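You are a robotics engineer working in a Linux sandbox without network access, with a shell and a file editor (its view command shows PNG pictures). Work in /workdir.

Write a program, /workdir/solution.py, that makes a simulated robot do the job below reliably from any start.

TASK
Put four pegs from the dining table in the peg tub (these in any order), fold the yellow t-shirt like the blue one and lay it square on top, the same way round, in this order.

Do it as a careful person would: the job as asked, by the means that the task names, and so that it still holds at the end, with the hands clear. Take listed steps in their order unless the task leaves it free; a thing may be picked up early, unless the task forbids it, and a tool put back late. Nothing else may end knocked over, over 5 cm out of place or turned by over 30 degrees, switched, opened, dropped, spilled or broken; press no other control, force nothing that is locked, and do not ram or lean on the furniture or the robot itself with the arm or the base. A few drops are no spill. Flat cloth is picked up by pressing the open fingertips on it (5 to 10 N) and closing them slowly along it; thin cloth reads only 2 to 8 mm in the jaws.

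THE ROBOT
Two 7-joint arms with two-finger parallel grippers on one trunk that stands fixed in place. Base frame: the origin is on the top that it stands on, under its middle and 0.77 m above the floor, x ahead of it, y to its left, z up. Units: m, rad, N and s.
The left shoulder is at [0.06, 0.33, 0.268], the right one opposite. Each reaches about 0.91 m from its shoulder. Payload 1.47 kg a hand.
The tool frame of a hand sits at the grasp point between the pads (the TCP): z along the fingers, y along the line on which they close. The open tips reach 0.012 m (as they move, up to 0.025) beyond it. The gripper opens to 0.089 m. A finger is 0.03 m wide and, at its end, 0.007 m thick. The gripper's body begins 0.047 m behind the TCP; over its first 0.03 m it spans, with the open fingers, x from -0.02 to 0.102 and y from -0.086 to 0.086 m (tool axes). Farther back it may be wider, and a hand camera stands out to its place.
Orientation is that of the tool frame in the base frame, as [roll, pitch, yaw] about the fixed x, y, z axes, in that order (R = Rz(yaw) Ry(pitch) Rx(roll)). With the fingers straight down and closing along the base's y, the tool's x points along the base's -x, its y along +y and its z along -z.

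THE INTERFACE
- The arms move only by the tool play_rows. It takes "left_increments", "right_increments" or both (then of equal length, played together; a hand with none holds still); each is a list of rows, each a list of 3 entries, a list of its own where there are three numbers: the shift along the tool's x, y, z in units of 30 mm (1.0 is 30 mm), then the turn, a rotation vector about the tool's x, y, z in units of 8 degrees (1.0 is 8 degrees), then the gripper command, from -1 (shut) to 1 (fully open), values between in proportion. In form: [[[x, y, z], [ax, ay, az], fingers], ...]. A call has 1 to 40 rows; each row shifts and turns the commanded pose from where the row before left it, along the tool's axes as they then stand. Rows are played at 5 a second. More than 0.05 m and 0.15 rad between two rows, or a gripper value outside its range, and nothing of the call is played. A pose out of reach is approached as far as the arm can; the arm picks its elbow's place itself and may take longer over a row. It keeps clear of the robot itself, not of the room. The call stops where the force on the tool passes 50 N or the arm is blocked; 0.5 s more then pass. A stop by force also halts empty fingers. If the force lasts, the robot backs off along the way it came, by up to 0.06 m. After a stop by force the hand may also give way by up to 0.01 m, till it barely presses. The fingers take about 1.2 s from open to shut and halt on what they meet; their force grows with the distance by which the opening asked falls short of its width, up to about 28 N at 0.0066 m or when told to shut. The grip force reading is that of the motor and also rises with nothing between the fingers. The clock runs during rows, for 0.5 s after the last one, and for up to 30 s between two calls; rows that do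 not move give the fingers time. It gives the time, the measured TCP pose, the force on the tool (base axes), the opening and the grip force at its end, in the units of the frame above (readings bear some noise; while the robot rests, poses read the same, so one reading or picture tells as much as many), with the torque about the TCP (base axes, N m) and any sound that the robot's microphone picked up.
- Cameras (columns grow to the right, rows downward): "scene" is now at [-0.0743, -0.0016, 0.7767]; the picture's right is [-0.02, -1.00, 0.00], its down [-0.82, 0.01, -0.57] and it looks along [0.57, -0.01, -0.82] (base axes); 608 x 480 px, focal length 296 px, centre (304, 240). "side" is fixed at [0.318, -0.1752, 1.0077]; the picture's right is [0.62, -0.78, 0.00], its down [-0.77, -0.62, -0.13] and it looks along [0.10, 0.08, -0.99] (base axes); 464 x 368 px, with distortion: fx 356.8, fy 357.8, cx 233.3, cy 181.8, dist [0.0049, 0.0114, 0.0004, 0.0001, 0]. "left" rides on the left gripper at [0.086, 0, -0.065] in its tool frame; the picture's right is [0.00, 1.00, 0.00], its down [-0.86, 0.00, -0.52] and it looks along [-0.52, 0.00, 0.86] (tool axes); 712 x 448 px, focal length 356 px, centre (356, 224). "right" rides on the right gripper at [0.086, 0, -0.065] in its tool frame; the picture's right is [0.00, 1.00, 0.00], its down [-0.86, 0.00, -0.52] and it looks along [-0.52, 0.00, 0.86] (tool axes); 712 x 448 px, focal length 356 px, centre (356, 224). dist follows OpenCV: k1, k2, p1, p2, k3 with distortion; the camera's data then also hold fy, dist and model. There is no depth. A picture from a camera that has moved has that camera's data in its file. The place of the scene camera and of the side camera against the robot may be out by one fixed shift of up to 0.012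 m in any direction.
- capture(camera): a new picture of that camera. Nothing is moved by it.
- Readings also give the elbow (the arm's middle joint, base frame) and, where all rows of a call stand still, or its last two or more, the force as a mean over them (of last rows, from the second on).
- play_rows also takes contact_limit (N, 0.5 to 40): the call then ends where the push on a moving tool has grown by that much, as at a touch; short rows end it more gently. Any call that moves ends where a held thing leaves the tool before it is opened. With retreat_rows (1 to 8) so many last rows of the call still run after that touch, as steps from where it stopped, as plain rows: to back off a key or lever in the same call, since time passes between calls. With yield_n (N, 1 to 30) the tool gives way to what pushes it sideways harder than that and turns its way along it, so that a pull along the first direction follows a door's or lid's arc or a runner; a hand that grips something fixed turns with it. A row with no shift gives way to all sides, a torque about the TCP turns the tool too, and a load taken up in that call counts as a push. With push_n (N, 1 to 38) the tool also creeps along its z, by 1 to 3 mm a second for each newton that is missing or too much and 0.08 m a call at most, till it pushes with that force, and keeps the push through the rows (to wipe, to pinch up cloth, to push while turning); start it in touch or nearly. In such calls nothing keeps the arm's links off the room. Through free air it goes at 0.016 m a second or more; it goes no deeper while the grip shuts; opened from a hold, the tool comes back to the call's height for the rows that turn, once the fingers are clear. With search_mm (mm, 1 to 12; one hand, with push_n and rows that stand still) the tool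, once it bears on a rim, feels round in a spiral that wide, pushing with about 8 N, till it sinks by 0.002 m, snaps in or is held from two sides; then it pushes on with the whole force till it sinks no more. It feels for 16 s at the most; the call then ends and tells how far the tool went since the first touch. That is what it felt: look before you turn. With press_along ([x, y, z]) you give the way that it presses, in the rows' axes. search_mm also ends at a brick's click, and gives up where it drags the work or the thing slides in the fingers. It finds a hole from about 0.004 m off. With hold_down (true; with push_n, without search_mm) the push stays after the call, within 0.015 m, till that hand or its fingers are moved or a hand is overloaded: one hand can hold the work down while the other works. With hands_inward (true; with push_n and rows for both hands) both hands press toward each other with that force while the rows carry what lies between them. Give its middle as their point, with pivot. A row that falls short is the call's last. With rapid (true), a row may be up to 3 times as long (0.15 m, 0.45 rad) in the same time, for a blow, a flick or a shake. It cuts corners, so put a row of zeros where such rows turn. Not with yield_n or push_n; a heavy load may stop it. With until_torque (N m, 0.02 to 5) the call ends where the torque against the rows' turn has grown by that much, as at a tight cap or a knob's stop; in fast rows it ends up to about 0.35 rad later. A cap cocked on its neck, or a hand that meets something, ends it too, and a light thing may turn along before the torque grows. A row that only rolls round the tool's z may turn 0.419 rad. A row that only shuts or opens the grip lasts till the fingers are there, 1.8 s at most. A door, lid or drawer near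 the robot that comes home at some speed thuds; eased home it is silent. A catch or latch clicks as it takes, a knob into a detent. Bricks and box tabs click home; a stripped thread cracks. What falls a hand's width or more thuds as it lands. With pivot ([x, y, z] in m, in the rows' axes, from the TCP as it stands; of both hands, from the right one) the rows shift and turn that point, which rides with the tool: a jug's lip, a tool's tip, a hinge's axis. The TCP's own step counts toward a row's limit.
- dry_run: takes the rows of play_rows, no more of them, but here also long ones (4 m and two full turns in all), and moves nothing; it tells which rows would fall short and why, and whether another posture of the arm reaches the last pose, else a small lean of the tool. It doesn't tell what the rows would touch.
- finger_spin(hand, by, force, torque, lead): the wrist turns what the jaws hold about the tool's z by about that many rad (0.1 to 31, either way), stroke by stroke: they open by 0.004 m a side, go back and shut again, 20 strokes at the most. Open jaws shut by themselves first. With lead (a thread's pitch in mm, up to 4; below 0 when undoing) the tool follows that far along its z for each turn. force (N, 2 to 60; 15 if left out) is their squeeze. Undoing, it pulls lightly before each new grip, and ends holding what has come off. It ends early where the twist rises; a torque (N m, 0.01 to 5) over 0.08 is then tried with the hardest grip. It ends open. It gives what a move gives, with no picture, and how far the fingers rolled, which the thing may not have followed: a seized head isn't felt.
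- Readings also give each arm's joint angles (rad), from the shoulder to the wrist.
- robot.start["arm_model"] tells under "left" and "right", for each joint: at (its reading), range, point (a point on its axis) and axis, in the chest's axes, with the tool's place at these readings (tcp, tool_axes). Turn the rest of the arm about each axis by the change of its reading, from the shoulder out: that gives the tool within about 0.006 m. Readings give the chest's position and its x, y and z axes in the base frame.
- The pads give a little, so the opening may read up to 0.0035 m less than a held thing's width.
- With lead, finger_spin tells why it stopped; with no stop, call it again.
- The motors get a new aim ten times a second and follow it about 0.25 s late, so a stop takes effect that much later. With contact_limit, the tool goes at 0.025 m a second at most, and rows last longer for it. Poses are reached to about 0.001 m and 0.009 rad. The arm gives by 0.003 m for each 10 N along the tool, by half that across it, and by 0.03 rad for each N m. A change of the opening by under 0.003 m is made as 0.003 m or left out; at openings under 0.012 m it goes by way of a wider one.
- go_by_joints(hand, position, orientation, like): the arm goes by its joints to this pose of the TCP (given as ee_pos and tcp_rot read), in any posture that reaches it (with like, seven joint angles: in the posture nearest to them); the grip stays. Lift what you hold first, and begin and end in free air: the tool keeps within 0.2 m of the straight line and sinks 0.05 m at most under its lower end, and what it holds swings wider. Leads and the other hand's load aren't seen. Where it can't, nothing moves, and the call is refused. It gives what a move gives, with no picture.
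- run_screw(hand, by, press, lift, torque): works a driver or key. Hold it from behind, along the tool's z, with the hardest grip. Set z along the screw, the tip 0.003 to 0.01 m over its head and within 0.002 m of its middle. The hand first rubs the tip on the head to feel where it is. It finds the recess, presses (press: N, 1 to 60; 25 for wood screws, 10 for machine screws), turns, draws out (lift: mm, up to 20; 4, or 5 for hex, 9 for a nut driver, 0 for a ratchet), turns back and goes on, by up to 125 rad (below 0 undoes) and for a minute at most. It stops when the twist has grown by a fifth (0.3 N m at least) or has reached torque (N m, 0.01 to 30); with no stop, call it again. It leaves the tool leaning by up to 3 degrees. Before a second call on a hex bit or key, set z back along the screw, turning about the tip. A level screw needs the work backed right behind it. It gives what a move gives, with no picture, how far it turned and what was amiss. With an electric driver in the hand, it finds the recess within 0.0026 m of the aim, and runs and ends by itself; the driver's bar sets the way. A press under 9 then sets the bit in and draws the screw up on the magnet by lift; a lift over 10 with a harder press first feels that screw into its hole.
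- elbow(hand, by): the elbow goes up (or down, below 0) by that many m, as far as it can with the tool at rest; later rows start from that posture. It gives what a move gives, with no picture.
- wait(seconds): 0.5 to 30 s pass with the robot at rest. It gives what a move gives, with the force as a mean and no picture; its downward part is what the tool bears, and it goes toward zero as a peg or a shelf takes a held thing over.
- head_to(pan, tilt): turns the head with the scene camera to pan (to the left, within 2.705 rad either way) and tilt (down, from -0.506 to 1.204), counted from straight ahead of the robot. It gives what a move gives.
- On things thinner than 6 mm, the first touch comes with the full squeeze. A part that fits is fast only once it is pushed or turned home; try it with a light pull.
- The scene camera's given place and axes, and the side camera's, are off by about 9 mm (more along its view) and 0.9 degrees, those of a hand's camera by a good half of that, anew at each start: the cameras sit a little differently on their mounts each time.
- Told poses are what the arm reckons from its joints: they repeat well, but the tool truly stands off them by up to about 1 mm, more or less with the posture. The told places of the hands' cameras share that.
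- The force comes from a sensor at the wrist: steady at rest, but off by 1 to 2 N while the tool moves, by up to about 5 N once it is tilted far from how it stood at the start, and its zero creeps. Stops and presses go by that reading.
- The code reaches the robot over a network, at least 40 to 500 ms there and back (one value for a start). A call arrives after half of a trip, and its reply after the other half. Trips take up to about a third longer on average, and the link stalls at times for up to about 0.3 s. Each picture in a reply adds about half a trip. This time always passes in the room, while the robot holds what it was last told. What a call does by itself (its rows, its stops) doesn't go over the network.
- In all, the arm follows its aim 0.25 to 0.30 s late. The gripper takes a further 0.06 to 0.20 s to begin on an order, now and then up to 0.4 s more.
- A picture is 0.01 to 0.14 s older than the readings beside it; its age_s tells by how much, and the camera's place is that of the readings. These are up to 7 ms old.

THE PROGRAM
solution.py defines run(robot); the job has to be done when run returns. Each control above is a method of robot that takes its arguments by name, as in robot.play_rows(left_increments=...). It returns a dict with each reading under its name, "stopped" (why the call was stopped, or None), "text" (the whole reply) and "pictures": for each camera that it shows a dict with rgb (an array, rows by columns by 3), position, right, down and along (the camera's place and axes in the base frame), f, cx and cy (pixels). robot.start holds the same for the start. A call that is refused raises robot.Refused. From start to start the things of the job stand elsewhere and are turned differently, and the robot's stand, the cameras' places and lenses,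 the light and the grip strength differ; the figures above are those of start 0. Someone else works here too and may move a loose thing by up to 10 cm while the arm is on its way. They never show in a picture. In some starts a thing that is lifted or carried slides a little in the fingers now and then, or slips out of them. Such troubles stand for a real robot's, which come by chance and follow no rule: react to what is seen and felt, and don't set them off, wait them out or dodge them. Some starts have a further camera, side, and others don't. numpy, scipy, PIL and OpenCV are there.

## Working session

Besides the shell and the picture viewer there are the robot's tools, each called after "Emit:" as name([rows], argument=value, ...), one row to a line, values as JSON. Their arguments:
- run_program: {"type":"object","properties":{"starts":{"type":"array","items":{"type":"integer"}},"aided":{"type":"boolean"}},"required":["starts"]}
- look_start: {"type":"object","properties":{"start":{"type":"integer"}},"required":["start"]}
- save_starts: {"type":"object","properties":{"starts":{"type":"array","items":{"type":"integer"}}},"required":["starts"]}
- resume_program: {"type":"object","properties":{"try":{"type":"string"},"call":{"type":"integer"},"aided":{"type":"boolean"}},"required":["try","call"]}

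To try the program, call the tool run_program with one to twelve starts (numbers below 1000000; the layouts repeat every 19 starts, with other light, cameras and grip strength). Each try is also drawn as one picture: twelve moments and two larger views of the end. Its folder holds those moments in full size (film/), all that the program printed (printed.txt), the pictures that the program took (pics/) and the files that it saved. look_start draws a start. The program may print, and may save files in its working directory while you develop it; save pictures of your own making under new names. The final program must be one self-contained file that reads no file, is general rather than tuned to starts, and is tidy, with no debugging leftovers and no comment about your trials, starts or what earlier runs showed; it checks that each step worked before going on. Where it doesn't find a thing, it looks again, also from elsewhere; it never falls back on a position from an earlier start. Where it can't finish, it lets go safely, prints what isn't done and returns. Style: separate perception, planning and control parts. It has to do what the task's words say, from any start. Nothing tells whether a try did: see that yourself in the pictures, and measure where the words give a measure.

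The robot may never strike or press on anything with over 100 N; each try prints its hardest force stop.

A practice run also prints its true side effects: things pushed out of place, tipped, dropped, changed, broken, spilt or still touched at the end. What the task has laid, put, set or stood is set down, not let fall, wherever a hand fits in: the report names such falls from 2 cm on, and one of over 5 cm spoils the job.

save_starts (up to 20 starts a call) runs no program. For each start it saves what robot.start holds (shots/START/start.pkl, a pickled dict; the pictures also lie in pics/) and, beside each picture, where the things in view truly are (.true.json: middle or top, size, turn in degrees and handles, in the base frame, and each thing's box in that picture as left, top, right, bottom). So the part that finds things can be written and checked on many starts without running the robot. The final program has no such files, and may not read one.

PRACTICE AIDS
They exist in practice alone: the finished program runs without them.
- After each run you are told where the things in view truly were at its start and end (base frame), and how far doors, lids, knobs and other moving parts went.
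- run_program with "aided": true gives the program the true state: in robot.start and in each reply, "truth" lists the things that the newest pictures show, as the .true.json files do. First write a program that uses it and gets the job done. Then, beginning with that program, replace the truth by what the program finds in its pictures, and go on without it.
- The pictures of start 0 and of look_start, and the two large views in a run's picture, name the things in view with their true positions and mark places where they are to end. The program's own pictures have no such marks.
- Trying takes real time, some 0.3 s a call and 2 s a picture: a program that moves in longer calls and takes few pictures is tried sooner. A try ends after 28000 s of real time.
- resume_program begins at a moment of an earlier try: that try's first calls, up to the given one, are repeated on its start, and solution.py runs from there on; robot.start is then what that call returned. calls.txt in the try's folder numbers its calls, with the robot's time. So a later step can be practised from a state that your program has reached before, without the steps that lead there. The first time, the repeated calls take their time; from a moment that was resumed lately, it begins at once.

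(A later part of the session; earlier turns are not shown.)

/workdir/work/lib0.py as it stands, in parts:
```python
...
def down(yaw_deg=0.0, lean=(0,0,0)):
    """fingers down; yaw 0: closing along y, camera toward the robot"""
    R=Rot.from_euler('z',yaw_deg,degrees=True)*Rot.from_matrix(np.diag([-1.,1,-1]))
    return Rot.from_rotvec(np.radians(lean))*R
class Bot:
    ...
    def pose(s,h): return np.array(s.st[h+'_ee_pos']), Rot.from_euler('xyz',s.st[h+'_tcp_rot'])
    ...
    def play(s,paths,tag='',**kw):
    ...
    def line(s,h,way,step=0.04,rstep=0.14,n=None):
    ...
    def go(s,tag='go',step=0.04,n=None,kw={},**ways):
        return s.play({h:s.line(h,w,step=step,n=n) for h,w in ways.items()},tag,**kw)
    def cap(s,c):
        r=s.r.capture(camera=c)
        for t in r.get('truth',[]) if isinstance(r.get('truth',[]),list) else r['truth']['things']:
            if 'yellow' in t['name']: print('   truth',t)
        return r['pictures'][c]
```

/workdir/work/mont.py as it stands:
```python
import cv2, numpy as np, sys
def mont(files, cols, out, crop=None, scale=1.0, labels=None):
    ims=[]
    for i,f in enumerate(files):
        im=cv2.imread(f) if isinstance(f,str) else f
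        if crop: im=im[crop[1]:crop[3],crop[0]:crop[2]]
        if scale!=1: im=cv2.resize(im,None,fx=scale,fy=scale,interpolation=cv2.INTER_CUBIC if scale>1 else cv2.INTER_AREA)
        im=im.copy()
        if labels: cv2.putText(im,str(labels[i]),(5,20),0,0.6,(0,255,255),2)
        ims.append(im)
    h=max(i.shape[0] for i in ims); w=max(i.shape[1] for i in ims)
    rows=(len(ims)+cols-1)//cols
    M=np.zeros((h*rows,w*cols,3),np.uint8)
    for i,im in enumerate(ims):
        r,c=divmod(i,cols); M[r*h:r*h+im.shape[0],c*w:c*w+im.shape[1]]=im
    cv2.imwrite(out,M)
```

```bash
cd /workdir; ls runs/003_start0 runs/003_start0/*/; grep -v truth runs/003_start0/printed.txt | cut -c1-400 | head -150; cat runs/003_start0/calls.txt | cut -c1-200
```

```text
runs/003_start0:
calls.txt
film
film.png
pics
printed.txt
solution.py

runs/003_start0/film/:
00_0s.png
01_0s.png
02_5s.png
03_5s.png
04_13s.png
05_13s.png
06_15s.png
07_15s.png
08_17s.png
09_17s.png
10_18s.png
11_18s.png

runs/003_start0/pics/:
000_left.json
000_left.png
000_right.json
000_right.png
000_scene.json
000_scene.png
000_side.json
000_side.png
002_left.json
002_left.png
006_left.json
006_left.png
010_left.json
010_left.png
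012_left.json
012_left.png
013_scene.json
013_scene.png
014_side.json
014_side.png
016_left.json
016_left.png
017_scene.json
017_scene.png
018_right.json
018_right.png
[{'name': 'peg', 'centre': [0.68, -0.358, 0.008], 'size': [0.072, 0.02, 0.016], 'yaw': 27.0, 'tilt': 0, 'foot_top_z': [0.0, 0.016]}, {'name': 'line tub', 'top': [0.329, -0.211, 0.004], 'size': [0.104, 0.124], 'yaw': 96.0}, {'name': 'peg', 'centre': [0.564, -0.305, 0.008], 'size': [0.072, 0.02, 0.016], 'yaw': -77.0, 'tilt': 0, 'foot_top_z': [0.0, 0.016]}, {'name': 'peg', 'centre': [0.684, -0.21, 0.
[go] t=2.4 wall=1 stop=None
     l [0.4204 0.3356 0.2196] [-3.14   0.     3.142] F [0.1, 0.2, -0.4] gap 0.0887 0.1 q [0.29, -0.375, -0.281, 2.424, -0.113, 1.082, -3.061]
     r [ 0.4194 -0.2     0.25  ] [-3.142 -0.001 -3.14 ] F [-0.1, 0.1, 0.0] gap 0.0887 0.1 q [-0.956, -0.738, 1.037, 2.248, 0.632, 1.374, 2.937]
clock: 2.4
left_ee_pos: [0.4204, 0.3356, 0.2196]
left_tcp_rot: [-3.14, 0.0, 3.142]
left_wrist_force: [0.1, 0.2, -0.4]
left_torque: [-0.04, 0.01, 0.01]
left_finger_gap: 0.0887
left_grip_force: 0.1
left_joint angles: [0.29, -0.375, -0.281, 2.424, -0.113, 1.082, -3.061]
left_elbow: [0.0059, 0.361, 0.559]
right_ee_pos: [0.4194, -0.2, 0.25]
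right_tcp_rot: [-3.142, -0.001, -3.14]
right_wrist_force: [-0.1, 0.1, 0.0]
right_torque: [-0.01, -0.02, 0.0]
right_finger_gap: 0.0887
right_grip_force: 0.1
right_joint angles: [-0.956, -0.738, 1.037, 2.248, 0.632, 1.374, 2.937]
right_elbow: [-0.0049, -0.1588, 0.5029]
left joints allow a turn about the tool's z of: [0.0, -6.283]
right joints allow a turn about the tool's z of: [0.524, -6.283]
chest position: [-0.0, -0.0002, 0.268]
chest axes: [[1.0, 0.0001, 0.0], [-0.0001, 1.0, 0.0], [0.0, 0.0, 1.0]]
head pan, tilt: [-0.017, 0.967]
[cap] t=2.4 wall=2 stop=None
     l [0.4204 0.3356 0.2196] [-3.14   0.     3.142] F [0.1, 0.2, -0.4] gap 0.0887 0.1 q [0.29, -0.375, -0.281, 2.424, -0.113, 1.082, -3.061]
     r [ 0.4194 -0.2     0.25  ] [-3.142 -0.001 -3.14 ] F [-0.1, 0.1, 0.0] gap 0.0887 0.1 q [-0.956, -0.738, 1.037, 2.248, 0.632, 1.374, 2.937]
[go] t=5.3 wall=4 stop=None
     l [0.2996 0.1693 0.0356] [ 3.138 -0.003 -3.14 ] F [0.4, 0.3, -0.4] gap 0.0403 0.0 q [0.508, -0.159, 0.091, 2.889, 0.033, 0.415, -2.573]
     r [ 0.4194 -0.2001  0.25  ] [-3.142 -0.001  3.141] F [0.1, 0.0, 0.0] gap 0.0887 0.1 q [-0.956, -0.738, 1.035, 2.248, 0.632, 1.372, 2.937]
[go] t=6.7 wall=8 stop=stopped in row 4 (left hand): the force on the tool changed by as much as was asked; the commanded pose now lies on the row's line, as far along as the tool got
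     l [0.3007 0.1701 0.0267] [-3.141  0.    -3.138] F [0.7, 0.1, 1.6] gap 0.0403 0.5 q [0.504, -0.119, 0.089, 2.892, 0.03, 0.368, -2.571]
     r [ 0.4194 -0.2001  0.25  ] [-3.142 -0.001  3.141] F [0.1, -0.2, 0.0] gap 0.0887 0.0 q [-0.956, -0.738, 1.037, 2.248, 0.632, 1.374, 2.937]
clock: 6.7
left_ee_pos: [0.3007, 0.1701, 0.0267]
left_tcp_rot: [-3.141, 0.0, -3.138]
left_wrist_force: [0.7, 0.1, 1.6]
left_torque: [-0.03, 0.01, 0.01]
left_finger_gap: 0.0403
left_grip_force: 0.5
left_joint angles: [0.504, -0.119, 0.089, 2.892, 0.03, 0.368, -2.571]
left_elbow: [0.073, 0.3177, 0.565]
right_ee_pos: [0.4194, -0.2001, 0.25]
right_tcp_rot: [-3.142, -0.001, 3.141]
right_wrist_force: [0.1, -0.2, 0.0]
right_torque: [0.03, 0.01, 0.0]
right_finger_gap: 0.0887
right_grip_force: 0.0
right_joint angles: [-0.956, -0.738, 1.037, 2.248, 0.632, 1.374, 2.937]
right_elbow: [-0.0049, -0.1588, 0.5029]
left joints allow a turn about the tool's z of: [0.524, -6.109]
chest position: [-0.0, -0.0002, 0.268]
chest axes: [[1.0, 0.0, 0.0], [0.0, 1.0, 0.0], [0.0, 0.0, 1.0]]
head pan, tilt: [-0.017, 0.967]
stopped in row 4 (left hand): the force on the tool changed by as much as was asked; the commanded pose now lies on the row's line, as far along as the tool got
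[go] t=8.2 wall=14 stop=None
     l [0.3008 0.1696 0.0259] [-3.138  0.002 -3.14 ] F [-0.4, 0.6, 6.8] gap 0.0409 1.1 q [0.506, -0.115, 0.089, 2.894, 0.033, 0.361, -2.576]
     r [ 0.4194 -0.2001  0.25  ] [-3.142 -0.001  3.141] F [0.0, 0.1, 0.1] gap 0.0887 0.0 q [-0.956, -0.738, 1.037, 2.248, 0.632, 1.374, 2.937]
clock: 8.2
left_ee_pos: [0.3008, 0.1696, 0.0259]
left_tcp_rot: [-3.138, 0.002, -3.14]
left_wrist_force: [-0.4, 0.6, 6.8]
left_mean force: [-0.27, 0.34, 5.81]
left_torque: [-0.14, 0.0, 0.0]
left_finger_gap: 0.0409
left_grip_force: 1.1
left_joint angles: [0.506, -0.115, 0.089, 2.894, 0.033, 0.361, -2.576]
left_elbow: [0.0739, 0.3171, 0.5651]
right_ee_pos: [0.4194, -0.2001, 0.25]
right_tcp_rot: [-3.142, -0.001, 3.141]
right_wrist_force: [0.0, 0.1, 0.1]
right_mean force: [0.0, 0.0, 0.04]
right_torque: [-0.01, 0.0, 0.0]
right_finger_gap: 0.0887
right_grip_force: 0.0
right_joint angles: [-0.956, -0.738, 1.037, 2.248, 0.632, 1.374, 2.937]
right_elbow: [-0.0049, -0.1588, 0.5029]
left joints allow a turn about the tool's z of: [0.524, -6.109]
chest position: [-0.0, -0.0002, 0.268]
chest axes: [[1.0, 0.0, 0.0001], [0.0, 1.0, 0.0], [-0.0001, 0.0, 1.0]]
head pan, tilt: [-0.017, 0.967]
[go] t=13.2 wall=35 stop=None
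     l [0.3016 0.1693 0.027 ] [-3.14  0.   -3.14] F [0.1, -0.3, 7.1] gap 0.0036 27.7 q [0.506, -0.117, 0.087, 2.889, 0.035, 0.368, -2.58]
     r [ 0.4194 -0.2001  0.25  ] [-3.142 -0.001  3.141] F [-0.1, 0.0, 0.1] gap 0.0887 0.0 q [-0.956, -0.738, 1.037, 2.248, 0.632, 1.374, 2.937]
clock: 13.2
left_ee_pos: [0.3016, 0.1693, 0.027]
left_tcp_rot: [-3.14, 0.0, -3.14]
left_wrist_force: [0.1, -0.3, 7.1]
left_mean force: [0.38, -0.88, 7.01]
left_torque: [-0.02, 0.03, 0.0]
left_finger_gap: 0.0036
left_grip_force: 27.7
left_joint angles: [0.506, -0.117, 0.087, 2.889, 0.035, 0.368, -2.58]
left_elbow: [0.0729, 0.317, 0.565]
right_ee_pos: [0.4194, -0.2001, 0.25]
right_tcp_rot: [-3.142, -0.001, 3.141]
right_wrist_force: [-0.1, 0.0, 0.1]
right_mean force: [0.0, 0.03, 0.05]
right_torque: [0.0, -0.02, 0.0]
right_finger_gap: 0.0887
right_grip_force: 0.0
right_joint angles: [-0.956, -0.738, 1.037, 2.248, 0.632, 1.374, 2.937]
right_elbow: [-0.0049, -0.1588, 0.5029]
left joints allow a turn about the tool's z of: [0.524, -6.109]
chest position: [-0.0, -0.0002, 0.268]
chest axes: [[1.0, 0.0, 0.0001], [0.0, 1.0, 0.0], [-0.0001, 0.0, 1.0]]
head pan, tilt: [-0.017, 0.967]
[go] t=14.6 wall=42 stop=None
     l [0.2987 0.1508 0.0968] [-3.14  0.   -3.14] F [0.3, -0.1, -0.5] gap 0.0036 27.8 q [0.548, -0.36, 0.105, 2.819, 0.061, 0.682, -2.541]
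     r [ 0.4194 -0.2001  0.2499] [-3.142 -0.001  3.141] F [0.0, 0.0, 0.0] gap 0.0887 0.1 q [-0.956, -0.738, 1.037, 2.248, 0.632, 1.374, 2.937]
[go] t=17.3 wall=53 stop=None
     l [0.2988 0.0993 0.2501] [-3.14  0.   -3.14] F [0.5, 0.1, -1.0] gap 0.0036 27.8 q [0.602, -0.492, 0.141, 2.436, 0.073, 1.194, -2.44]
     r [ 0.4194 -0.2001  0.25  ] [-3.142 -0.001  3.141] F [-0.1, -0.1, -0.1] gap 0.0887 0.0 q [-0.956, -0.738, 1.037, 2.248, 0.632, 1.374, 2.937]
[end] t=17.3 wall=56 stop=None
     l [0.2988 0.0993 0.2501] [-3.14  0.   -3.14] F [0.5, 0.1, -1.0] gap 0.0036 27.8 q [0.602, -0.492, 0.141, 2.436, 0.073, 1.194, -2.44]
     r [ 0.4194 -0.2001  0.25  ] [-3.142 -0.001  3.141] F [-0.1, -0.1, -0.1] gap 0.0887 0.0 q [-0.956, -0.738, 1.037, 2.248, 0.632, 1.374, 2.937]
1 2.4 s play_rows
2 2.5 s capture
3 5.3 s play_rows
4 6.7 s play_rows
5 6.7 s capture
6 8.2 s play_rows
7 13.2 s play_rows
8 13.2 s capture
9 14.6 s play_rows
10 14.7 s capture
11 14.8 s capture
12 14.8 s capture
13 17.3 s play_rows
14 17.3 s capture
15 17.4 s capture
16 17.5 s capture
```

View /workdir/runs/003_start0/film.png

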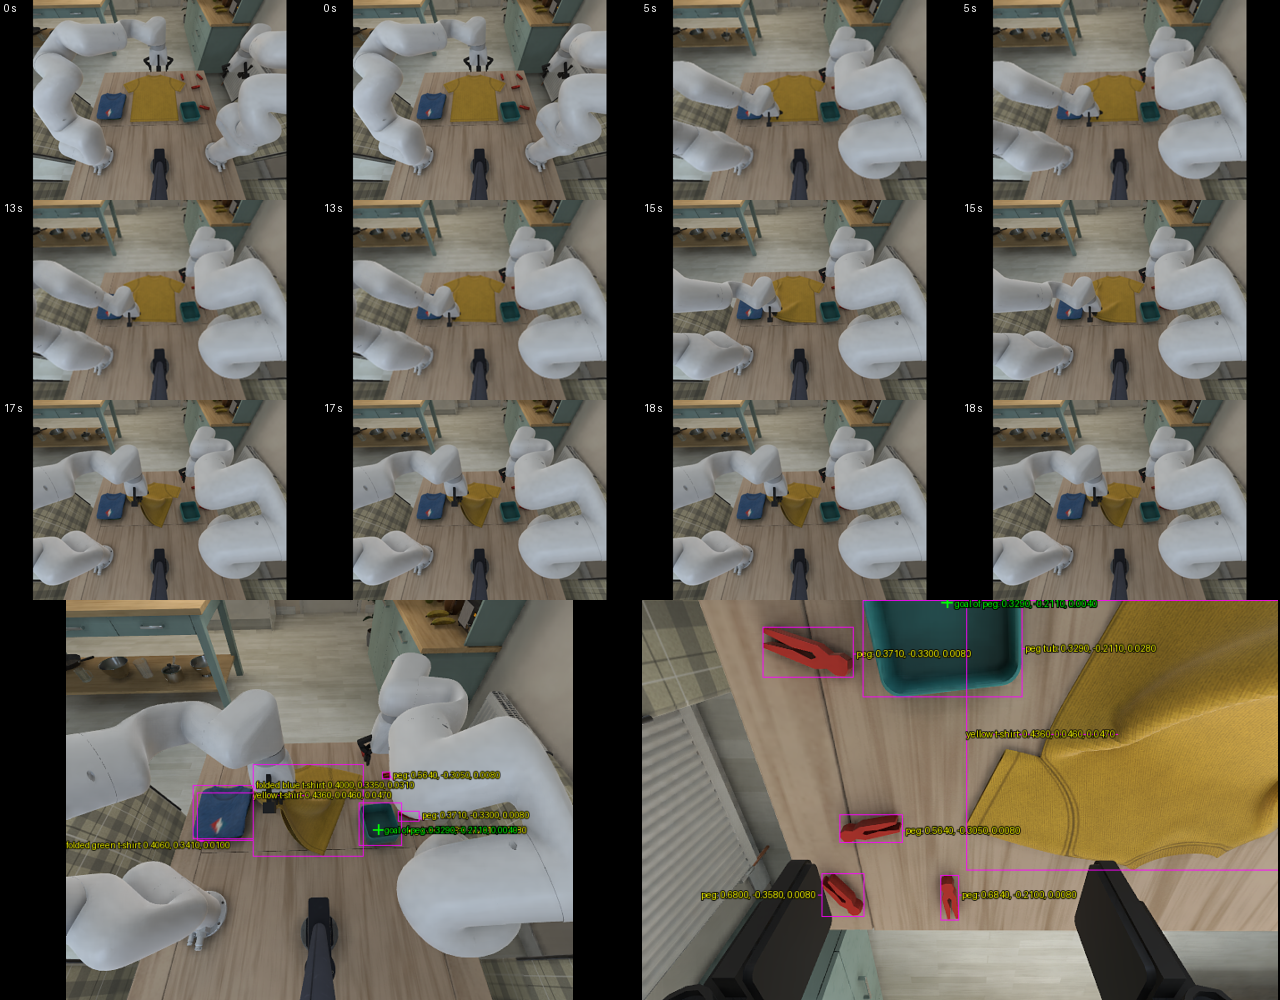

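```bash
cd /workdir; cat > work/show.py <<'E'
import sys,glob,os
sys.path.insert(0,os.path.dirname(__file__))
from mont import mont
run=sys.argv[1]
d=sorted(glob.glob(f'/workdir/runs/{run}*'))[-1] if run!='last' else sorted(glob.glob('/workdir/runs/*'))[-1]
sc=float(sys.argv[2]) if len(sys.argv)>2 else 0.7
cols=int(sys.argv[3]) if len(sys.argv)>3 else 3
fs=[f for f in sorted(glob.glob(d+'/pics/*.png')) if not os.path.basename(f).startswith('000')]
if len(sys.argv)>4: fs=eval('fs['+sys.argv[4]+']') if ':' in sys.argv[4] else [fs[int(i)] for i in sys.argv[4].split(',')]
mont(fs,cols,'/workdir/work/m1.png',scale=sc,labels=[os.path.basename(f)[:-4] for f in fs])
print(d,len(fs))
E
python3 work/show.py 003 0.8 3
```

```text
/workdir/runs/003_start0 9
```

View /workdir/work/m1.png

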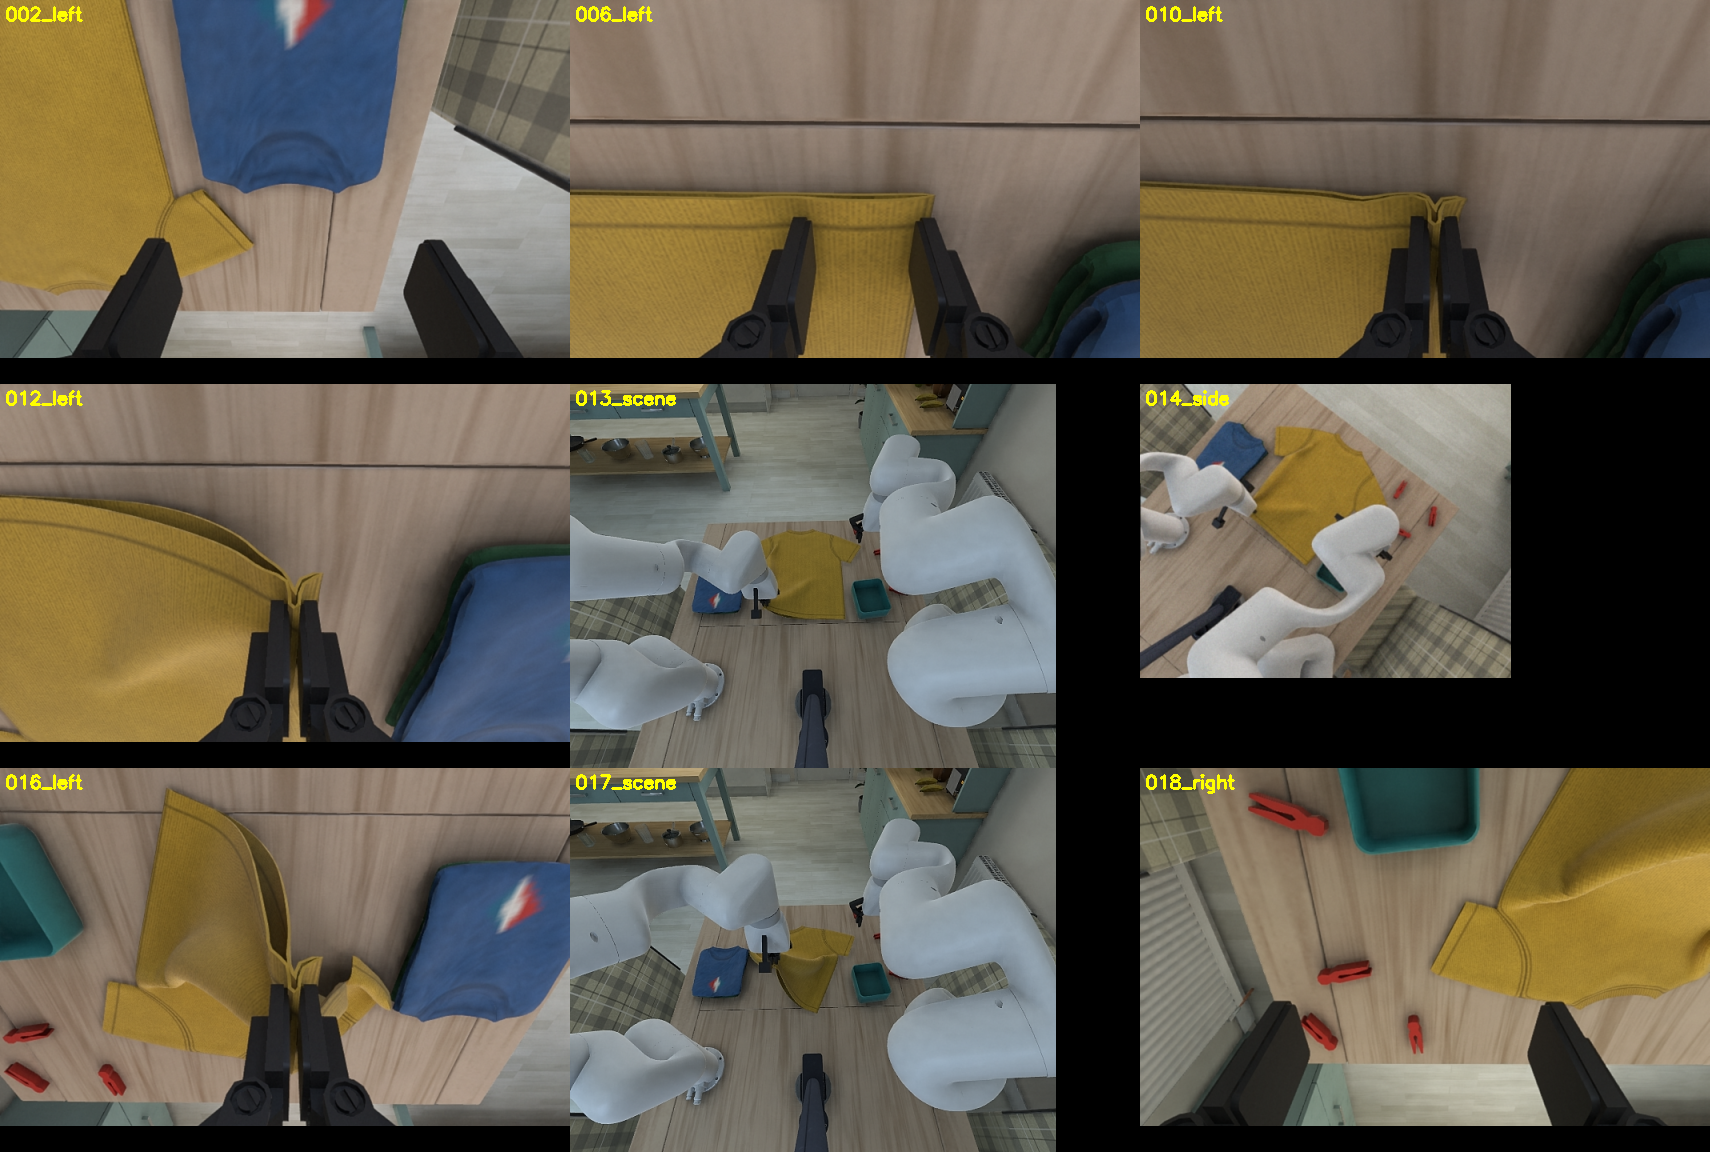

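```bash
cd /workdir; cat > work/geo.py <<'E'
import json,glob,os,pickle,cv2,numpy as np
def loadpic(png):
    c=json.load(open(png[:-4]+'.json')); c={k:(np.array(v) if isinstance(v,list) else v) for k,v in c.items()}
    c['rgb']=cv2.imread(png)[:,:,::-1].copy(); return c
def project(c,P):
    d=np.asarray(P)-c['position']; z=d@c['along']; z=np.where(z>1e-3,z,1e-3)
    x=d@c['right']/z; y=d@c['down']/z
    if 'dist' in c:
        k1,k2,p1,p2,k3=c['dist']; r=x*x+y*y; s=1+k1*r+k2*r*r+k3*r**3
        x,y=x*s+2*p1*x*y+p2*(r+2*x*x),y*s+p1*(r+2*y*y)+2*p2*x*y
    return np.stack([c['cx']+c['f']*x-0.5,c['cy']+c.get('fy',c['f'])*y-0.5],-1)
def rect(c,z=0,xr=(0.1,0.8),yr=(-0.45,0.5),res=0.001,grid=True):
    xs=np.arange(xr[1],xr[0],-res); ys=np.arange(yr[1],yr[0],-res)
    X,Y=np.meshgrid(xs,ys,indexing='ij'); uv=project(c,np.stack([X,Y,np.full_like(X,z)],-1)).astype(np.float32)
    im=cv2.remap(c['rgb'][:,:,::-1],uv[...,0],uv[...,1],cv2.INTER_LINEAR)
    if grid:
        o=im.copy()
        for x in np.arange(np.ceil(xr[0]*20)/20,xr[1],0.05):
            r=int(round((xr[1]-x)/res)); cv2.line(o,(0,r),(o.shape[1],r),(255,255,255),1); cv2.putText(im,f'{x:.2f}',(2,r-2),0,0.4,(255,255,0),1)
        for y in np.arange(np.ceil(yr[0]*20)/20,yr[1],0.05):
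            r=int(round((yr[1]-y)/res)); cv2.line(o,(r,0),(r,o.shape[0]),(255,255,255),1); cv2.putText(im,f'{y:.2f}',(r+2,12),0,0.4,(255,255,0),1)
        im=cv2.addWeighted(im,0.75,o,0.25,0)
    return im
E
python3 -c "
import sys; sys.path.insert(0,'work')
from geo import *; from mont import mont
a=rect(loadpic('shots/5/pics/000_left.png'),0.003,(0.3,0.75),(-0.35,0.4),0.0008)
b=rect(loadpic('runs/003_start0/pics/002_left.png'),0.04,(0.25,0.7),(0.1,0.5),0.0008)
c=rect(loadpic('shots/0/pics/000_scene.png'),0.003,(0.2,0.8),(-0.45,0.5),0.001)
d=rect(loadpic('shots/0/pics/000_side.png'),0.003,(0.0,0.8),(-0.45,0.5),0.0013)
mont([a,b,c,d],2,'work/m1.png')
"
```

```text
(no output)
```

View /workdir/work/m1.png

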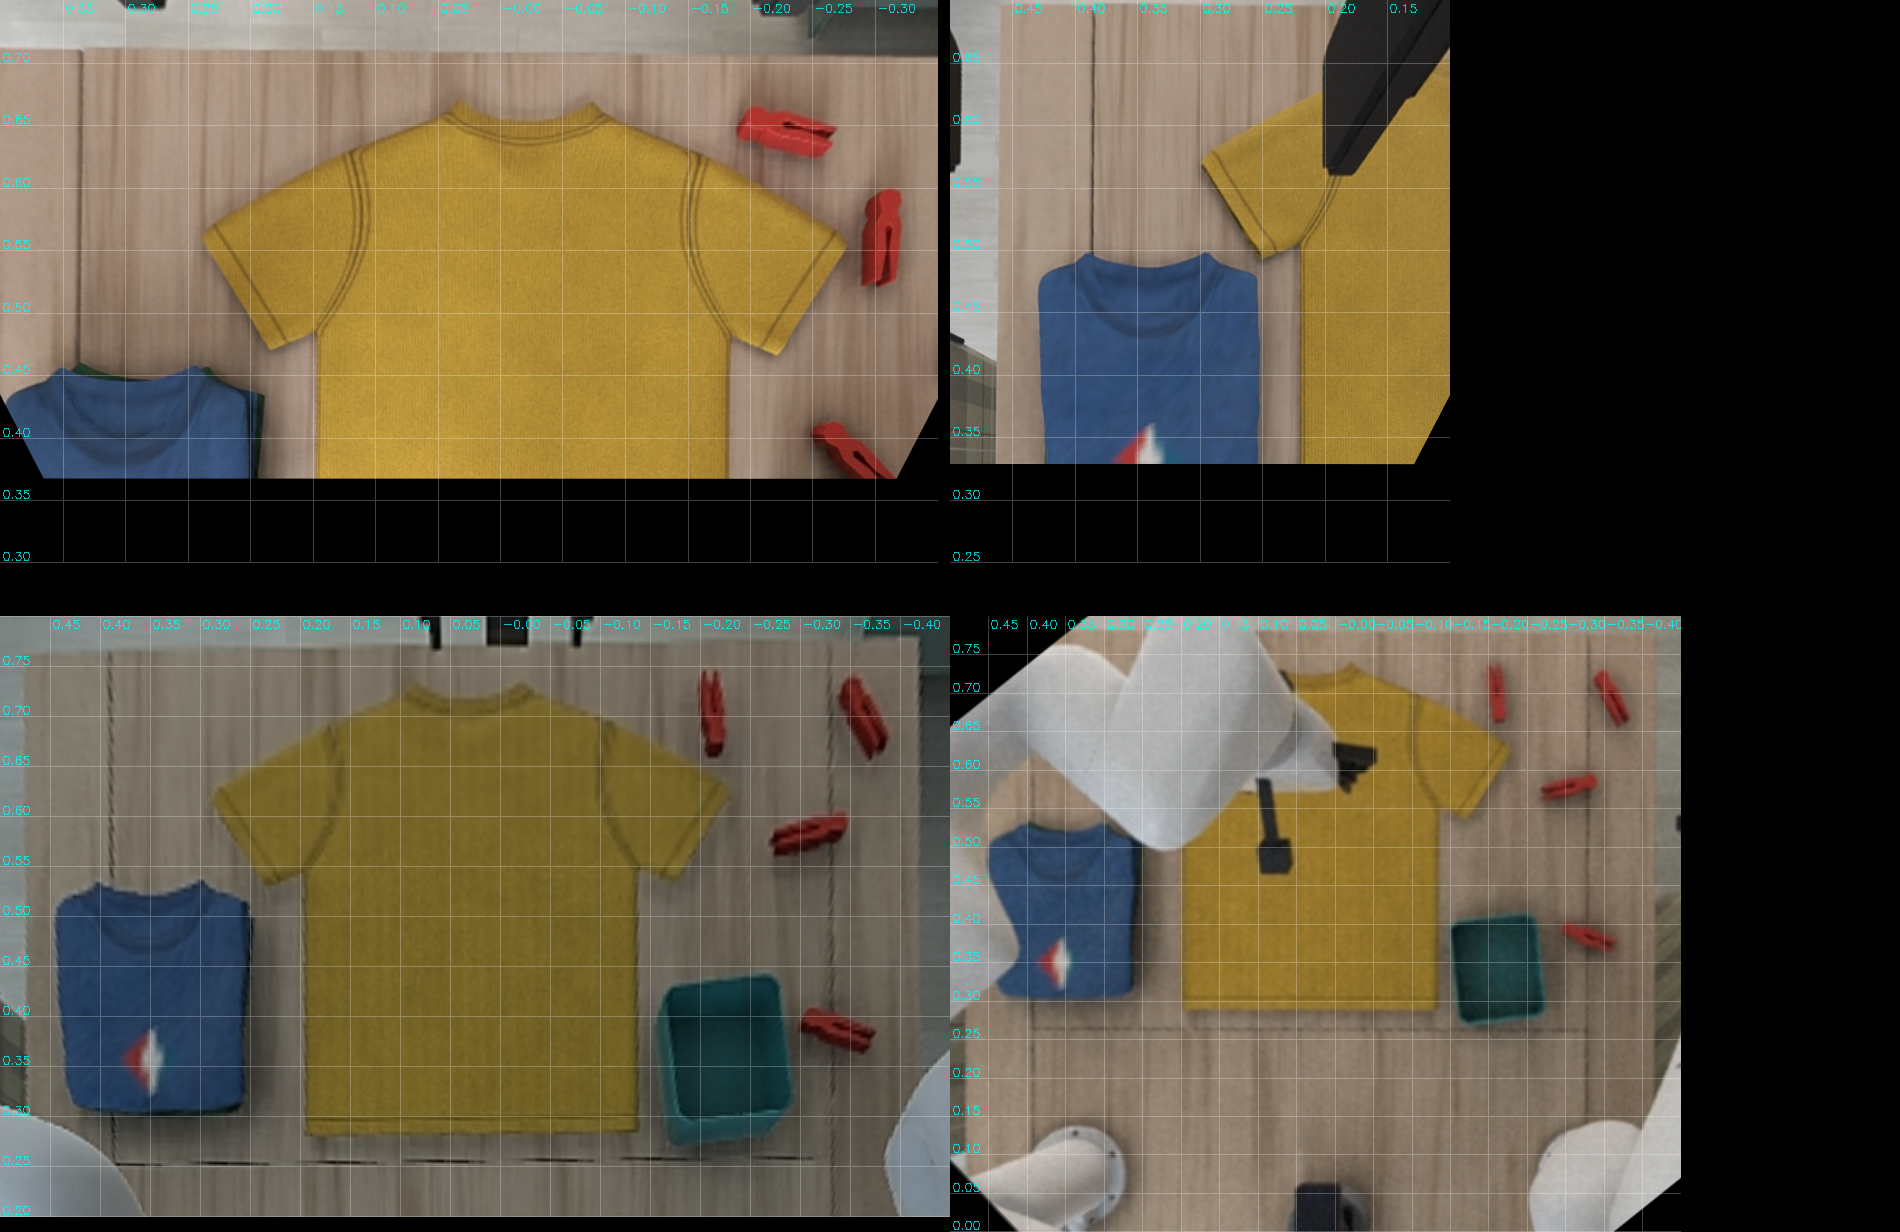

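```bash
cd /workdir; cat > work/lib1.py <<'E'
Z=np.array([0,0,1.])
def reach(gap): return 0.012+0.055*np.sqrt(1-((gap-0.0178)/0.11)**2)-0.042
def tcp(tip,R,gap=0.0): return np.asarray(tip,float)-R.apply([0,0,reach(gap)])
def tip_of(b,h):
    p,R=b.pose(h); return p+R.apply([0,0,reach(b.st[h+'_finger_gap'])])
def unit(v): v=np.array(v,float); return v/np.linalg.norm(v)
def pinch(b,grips,force=6,ztop=0.004,hover=0.05):
    """grips: hand -> (point of the finger that stays, direction to the other finger, gap, R)"""
    ways={}
    for h,(p,o,g,R) in grips.items():
        c=np.array([p[0],p[1],0])+o*g/2
        ways[h]=[(tcp(c+Z*(ztop+hover),R,g),R,g),(tcp(c+Z*(ztop+0.006),R,g),R,g)]
    b.go('above',**ways)
    b.go('press',n=4,kw=dict(push_n=force),**{h:[(None,None,None)] for h in grips})
    paths={}
    for h,(p,o,g,R) in grips.items():
        q,S=b.pose(h); n=max(int(np.ceil(gg[2]/0.0065)) for gg in grips.values())
        paths[h]=[(q-o*g/2*min(i/n,1),S,g*max(1-i/n,0)) for i in range(1,n+3)]
    b.play(paths,'pinch',push_n=force)
def shirt_frame(t):
    c=np.array(t['own_corners']); o=(c[0]+c[1])/2; o[2]=0
    u=np.array(t['neck'])-o; u[2]=0; u=unit(u); return o,u,np.cross(Z,u)
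def truth(st,name): return [t for t in st['truth'] if name in t['name']]
PARK={'left':(0.40,0.45,0.28),'right':(0.40,-0.42,0.28)}
def side_fold(b,o,u,v,sg,W=0.18,tilt=40,g=0.03,pics=True):
    far,near=('left','right') if sg>0 else ('right','left')
    out=v*sg; R=down(180)
    m={near:0.166-0.004-g,far:0.235-g}; s={near:0.025,far:0.325}
    b.go('over',**{h:[(o+u*s[h]+out*m[h]+Z*0.15,R,g)] for h in m})
    pinch(b,{h:(o+u*s[h]+out*m[h],out,g,R) for h in m})
    if pics: b.cap(near); b.cap(far)
    paths={h:[] for h in m}; N=14
    for h in m:
        d=m[h]-W/2
        for i in range(1,N+1):
            a=np.pi*i/N; t=i/N
            p=o+u*s[h]+out*(W/2+d*np.cos(a)+0.006*t)+Z*(0.002+d*0.85*np.sin(a)+0.012*t)
            S=Rot.from_rotvec(np.cross(out,Z)*np.radians(tilt)*t)*R
            paths[h].append((tcp(p,S),S,0))
    b.play({h:P[:N//2] for h,P in paths.items()},'up')
    if pics: b.cap(near); b.cap(far)
    b.play({h:P[N//2:] for h,P in paths.items()},'over')
    if pics: b.cap(near); b.cap(far)
    ways={}
    for h in m:
        q,S=b.pose(h)
        ways[h]=b.line(h,[(q+Z*0.004,S,0.016)],n=3)
        ways[h]+=[(q+Z*0.004+(-out*0.008+Z*0.005)*i,S,0.016) for i in range(1,6)]
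    b.play(ways,'release')
    if pics: b.cap(near); b.cap(far)
    b.go('rise',**{h:[(b.pose(h)[0]+Z*0.15,R,None)] for h in m})
    if pics: b.cap(near); b.cap(far)
E
cat > work/e2.py <<'E'
def run(robot):
    b=Bot(robot)
    o,u,v=shirt_frame(truth(robot.start,'yellow')[0])
    b.go('turn',left=[((0.5,0.2,0.25),down(90),None),((0.55,0.25,0.22),down(180),None)],right=[((0.4,-0.3,0.25),down(90),None),((0.35,-0.2,0.22),down(180),None)])
    side_fold(b,o,u,v,1)
    b.go('park',**{h:[(PARK[h],None,None)] for h in PARK})
    b.cap('scene'); b.cap('side')
E
sed -i "s/print('   truth',t)/print('   truth',t['centre'],t['own_corners'],t['neck'],t['top_z'],{k:x for k,x in t.items() if k not in ('name','centre','own_corners','neck','top_z','corners','box')})/" work/lib0.py
cat work/lib0.py work/lib1.py work/e2.py > solution.py
```

```text
(no output)
```

Emit:
run_program(starts=[0], aided=true)

```text
start 0: the program ran to its end; ended at 28 s after 22 calls; force stops 0; side effects: none; picture: runs/004_start0/film.png
truly, at the start (base frame, m): peg middle [0.68, -0.358, 0.008], turned 27.0 degrees; line tub top [0.329, -0.211, 0.004], turned 96.0 degrees; peg middle [0.564, -0.305, 0.008], turned -77.0 degrees; peg middle [0.684, -0.21, 0.008], turned -173.0 degrees; peg middle [0.371, -0.33, 0.008], turned 70.0 degrees; yellow t-shirt middle [0.507, 0.03, 0.002], its own corners (two of the hem, then the upper outer ends) [[0.276, -0.136, 0.002], [0.275, 0.197, 0.002], [0.622, 0.283, 0.003], [0.622, -0.222, 0.003]], the middle of its top edge [0.71, 0.03, 0.002], 100% lying open; peg tub middle [0.329, -0.211, 0.028], turned 96.0 degrees; folded blue t-shirt middle [0.4, 0.335, 0.031], turned -89.0 degrees; folded green t-shirt middle [0.406, 0.341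, 0.01], turned -92.0 degrees
truly, at the end (base frame, m): peg middle [0.68, -0.358, 0.008], turned 27.0 degrees; line tub top [0.329, -0.211, 0.004], turned 96.0 degrees; peg middle [0.564, -0.305, 0.008], turned -77.0 degrees; peg middle [0.684, -0.21, 0.008], turned -173.0 degrees; peg middle [0.371, -0.33, 0.008], turned 70.0 degrees; yellow t-shirt middle [0.506, -0.001, 0.005], its own corners (two of the hem, then the upper outer ends) [[0.276, -0.134, 0.002], [0.282, 0.095, 0.014], [0.622, 0.012, 0.02], [0.622, -0.22, 0.002]], the middle of its top edge [0.709, 0.033, 0.002], 79% lying open; folded blue t-shirt middle [0.4, 0.335, 0.031], turned -89.0 degrees; folded green t-shirt middle [0.406, 0.341, 0.01], turned -92.0 degrees; peg tub middle [0.329, -0.211, 0.028], turned 96.0 degrees
-0.096, 0.346, -0.382, 1.822, 0.691]
     r [0.2995 0.0704 0.0408] [-2.492 -0.002 -0.002] F [0.3, -0.3, -0.1] gap 0.0023 3.9 q [0.007, 0.515, 0.684, 2.578, -0.791, -0.309, 1.372]
   truth [0.507, 0.0, 0.007] [[0.276, -0.134, 0.002], [0.279, 0.096, 0.019], [0.622, 0.033, 0.041], [0.622, -0.22, 0.002]] [0.709, 0.033, 0.002] 0.06 {'lies_open': 0.79}
   truth [0.507, 0.0, 0.007] [[0.276, -0.134, 0.002], [0.279, 0.096, 0.019], [0.622, 0.033, 0.041], [0.622, -0.22, 0.002]] [0.709, 0.033, 0.002] 0.06 {'lies_open': 0.79}
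[release] t=21.9 wall=75 stop=None
     l [0.5998 0.002  0.067 ] [-2.511  0.002 -0.002] F [0.3, 0.5, -0.9] gap 0.016 0.1 q [0.756, 1.346, -0.115, 0.414, -0.363, 1.801, 0.695]
     r [0.3001 0.0621 0.0493] [-2.494 -0.002 -0.002] F [0.0, 0.2, -0.2] gap 0.016 0.1 q [-0.096, 0.499, 0.761, 2.597, -0.843, -0.279, 1.4]
   truth [0.506, -0.001, 0.005] [[0.276, -0.134, 0.002], [0.282, 0.095, 0.014], [0.622, 0.012, 0.02], [0.622, -0.22, 0.002]] [0.709, 0.033, 0.002] 0.031 {'lies_open': 0.79}
   truth [0.506, -0.001, 0.005] [[0.276, -0.134, 0.002], [0.282, 0.095, 0.014], [0.622, 0.012, 0.02], [0.622, -0.22, 0.002]] [0.709, 0.033, 0.002] 0.031 {'lies_open': 0.79}
[rise] t=24.7 wall=83 stop=None
     l [0.5996 0.0016 0.2172] [ 3.14  -0.002  0.005] F [0.1, 0.0, -0.2] gap 0.016 0.1 q [0.393, 0.592, 0.227, 1.269, -0.129, 1.295, 0.623]
     r [0.2997 0.0619 0.1997] [-3.137 -0.004 -0.002] F [-0.2, -0.1, 0.1] gap 0.016 0.0 q [-0.489, 0.438, 1.648, 2.112, -0.494, 1.11, 1.401]
   truth [0.506, -0.001, 0.005] [[0.276, -0.134, 0.002], [0.282, 0.095, 0.014], [0.622, 0.012, 0.02], [0.622, -0.22, 0.002]] [0.709, 0.033, 0.002] 0.031 {'lies_open': 0.79}
   truth [0.506, -0.001, 0.005] [[0.276, -0.134, 0.002], [0.282, 0.095, 0.014], [0.622, 0.012, 0.02], [0.622, -0.22, 0.002]] [0.709, 0.033, 0.002] 0.031 {'lies_open': 0.79}
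[park] t=28.3 wall=87 stop=None
     l [0.4009 0.451  0.2794] [ 3.138 -0.002  0.005] F [0.2, 0.2, -0.3] gap 0.016 0.0 q [-0.108, -0.403, -0.201, 2.279, -0.079, 1.258, -0.262]
     r [ 0.4012 -0.4196  0.2813] [-3.134 -0.002 -0.004] F [-0.3, 0.2, -0.2] gap 0.016 0.1 q [-1.773, 1.258, 2.21, 2.203, -0.915, 1.845, 0.634]
   truth [0.506, -0.001, 0.005] [[0.276, -0.134, 0.002], [0.282, 0.095, 0.014], [0.622, 0.012, 0.02], [0.622, -0.22, 0.002]] [0.709, 0.033, 0.002] 0.031 {'lies_open': 0.79}
   truth [0.506, -0.001, 0.005] [[0.276, -0.134, 0.002], [0.282, 0.095, 0.014], [0.622, 0.012, 0.02], [0.622, -0.22, 0.002]] [0.709, 0.033, 0.002] 0.031 {'lies_open': 0.79}
```

```bash
cd /workdir; d=$(ls -d runs/* | tail -1); cut -c1-220 $d/printed.txt | uniq; python3 work/show.py last 0.65 4
```

```text
[turn] t=6.2 wall=3 stop=None
     l [0.5509 0.25   0.2208] [3.138 0.002 0.002] F [0.0, -0.1, -0.2] gap 0.0887 0.0 q [0.108, 0.099, 0.054, 1.943, -0.002, 1.1, 0.164]
     r [ 0.3496 -0.2003  0.2195] [ 3.14  -0.004  0.   ] F [0.2, -0.2, 0.0] gap 0.0887 0.1 q [-0.157, -0.602, 0.508, 2.541, 0.304, 1.155, 0.148]
[over] t=9.6 wall=6 stop=None
     l [0.6004 0.235  0.1487] [-3.139  0.002 -0.003] F [-0.1, 0.3, -0.4] gap 0.0301 0.0 q [0.122, 0.342, 0.058, 1.834, -0.024, 0.969, 0.188]
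     r [0.3011 0.1617 0.1508] [-3.14   0.005  0.   ] F [-0.1, 0.1, 0.2] gap 0.0295 0.0 q [0.286, 0.532, 0.972, 1.817, -0.496, 1.059, 1.447]
[above] t=11.8 wall=8 stop=None
     l [0.601  0.25   0.0353] [-3.14  -0.002 -0.004] F [0.1, 0.2, -0.2] gap 0.0301 0.0 q [0.108, 0.522, 0.042, 1.925, -0.037, 0.693, 0.169]
     r [0.3008 0.1774 0.0338] [3.138 0.    0.   ] F [-0.1, 0.0, 0.1] gap 0.0295 0.1 q [0.433, 0.768, 0.806, 1.81, -0.709, 0.885, 1.578]
[press] t=13.2 wall=13 stop=None
     l [0.6016 0.2501 0.0273] [-3.14  -0.004 -0.004] F [-1.1, 0.6, 4.4] gap 0.0301 0.2 q [0.108, 0.541, 0.04, 1.925, -0.038, 0.674, 0.171]
     r [0.3013 0.1787 0.0271] [ 3.136 -0.002  0.   ] F [-0.1, -1.0, 4.9] gap 0.0301 0.3 q [0.445, 0.782, 0.794, 1.803, -0.719, 0.876, 1.581]
[pinch] t=15.2 wall=23 stop=None
     l [0.6028 0.2365 0.0271] [-3.138 -0.007  0.   ] F [0.3, 1.8, 5.8] gap 0.0043 2.8 q [0.133, 0.548, 0.042, 1.911, -0.042, 0.675, 0.201]
     r [0.3014 0.1649 0.0272] [-3.136 -0.002  0.002] F [0.7, 1.4, 4.2] gap 0.0023 4.9 q [0.403, 0.747, 0.803, 1.869, -0.717, 0.836, 1.578]
   truth [0.507, 0.031, 0.002] [[0.276, -0.134, 0.002], [0.278, 0.178, 0.004], [0.624, 0.253, 0.001], [0.622, -0.22, 0.002]] [0.71, 0.032, 0.002] 0.013 {'lies_open': 1.0}
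[up] t=18.2 wall=47 stop=None
     l [0.599  0.1142 0.1244] [-2.794  0.    -0.002] F [0.0, -0.2, -0.6] gap 0.0029 27.8 q [0.511, 0.6, -0.021, 1.508, -0.312, 1.22, 0.627]
     r [0.3005 0.1137 0.0629] [-2.8    0.002  0.   ] F [0.0, 0.0, -0.1] gap 0.0023 4.1 q [-0.023, 0.515, 0.983, 2.328, -0.693, 0.307, 1.482]
   truth [0.507, 0.018, 0.013] [[0.276, -0.134, 0.002], [0.277, 0.131, 0.034], [0.62, 0.138, 0.095], [0.622, -0.22, 0.002]] [0.709, 0.033, 0.002] 0.111 {'lies_open': 0.88}
[over] t=20.2 wall=63 stop=None
     l [0.6001 0.0017 0.0628] [-2.513  0.    -0.004] F [0.0, 1.6, 0.1] gap 0.0029 27.9 q [0.749, 1.388, -0.096, 0.346, -0.382, 1.822, 0.691]
     r [0.2995 0.0704 0.0408] [-2.492 -0.002 -0.002] F [0.3, -0.3, -0.1] gap 0.0023 3.9 q [0.007, 0.515, 0.684, 2.578, -0.791, -0.309, 1.372]
   truth [0.507, 0.0, 0.007] [[0.276, -0.134, 0.002], [0.279, 0.096, 0.019], [0.622, 0.033, 0.041], [0.622, -0.22, 0.002]] [0.709, 0.033, 0.002] 0.06 {'lies_open': 0.79}
[release] t=21.9 wall=75 stop=None
     l [0.5998 0.002  0.067 ] [-2.511  0.002 -0.002] F [0.3, 0.5, -0.9] gap 0.016 0.1 q [0.756, 1.346, -0.115, 0.414, -0.363, 1.801, 0.695]
     r [0.3001 0.0621 0.0493] [-2.494 -0.002 -0.002] F [0.0, 0.2, -0.2] gap 0.016 0.1 q [-0.096, 0.499, 0.761, 2.597, -0.843, -0.279, 1.4]
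   truth [0.506, -0.001, 0.005] [[0.276, -0.134, 0.002], [0.282, 0.095, 0.014], [0.622, 0.012, 0.02], [0.622, -0.22, 0.002]] [0.709, 0.033, 0.002] 0.031 {'lies_open': 0.79}
[rise] t=24.7 wall=83 stop=None
     l [0.5996 0.0016 0.2172] [ 3.14  -0.002  0.005] F [0.1, 0.0, -0.2] gap 0.016 0.1 q [0.393, 0.592, 0.227, 1.269, -0.129, 1.295, 0.623]
     r [0.2997 0.0619 0.1997] [-3.137 -0.004 -0.002] F [-0.2, -0.1, 0.1] gap 0.016 0.0 q [-0.489, 0.438, 1.648, 2.112, -0.494, 1.11, 1.401]
   truth [0.506, -0.001, 0.005] [[0.276, -0.134, 0.002], [0.282, 0.095, 0.014], [0.622, 0.012, 0.02], [0.622, -0.22, 0.002]] [0.709, 0.033, 0.002] 0.031 {'lies_open': 0.79}
[park] t=28.3 wall=87 stop=None
     l [0.4009 0.451  0.2794] [ 3.138 -0.002  0.005] F [0.2, 0.2, -0.3] gap 0.016 0.0 q [-0.108, -0.403, -0.201, 2.279, -0.079, 1.258, -0.262]
     r [ 0.4012 -0.4196  0.2813] [-3.134 -0.002 -0.004] F [-0.3, 0.2, -0.2] gap 0.016 0.1 q [-1.773, 1.258, 2.21, 2.203, -0.915, 1.845, 0.634]
   truth [0.506, -0.001, 0.005] [[0.276, -0.134, 0.002], [0.282, 0.095, 0.014], [0.622, 0.012, 0.02], [0.622, -0.22, 0.002]] [0.709, 0.033, 0.002] 0.031 {'lies_open': 0.79}
/workdir/runs/004_start0 12
```

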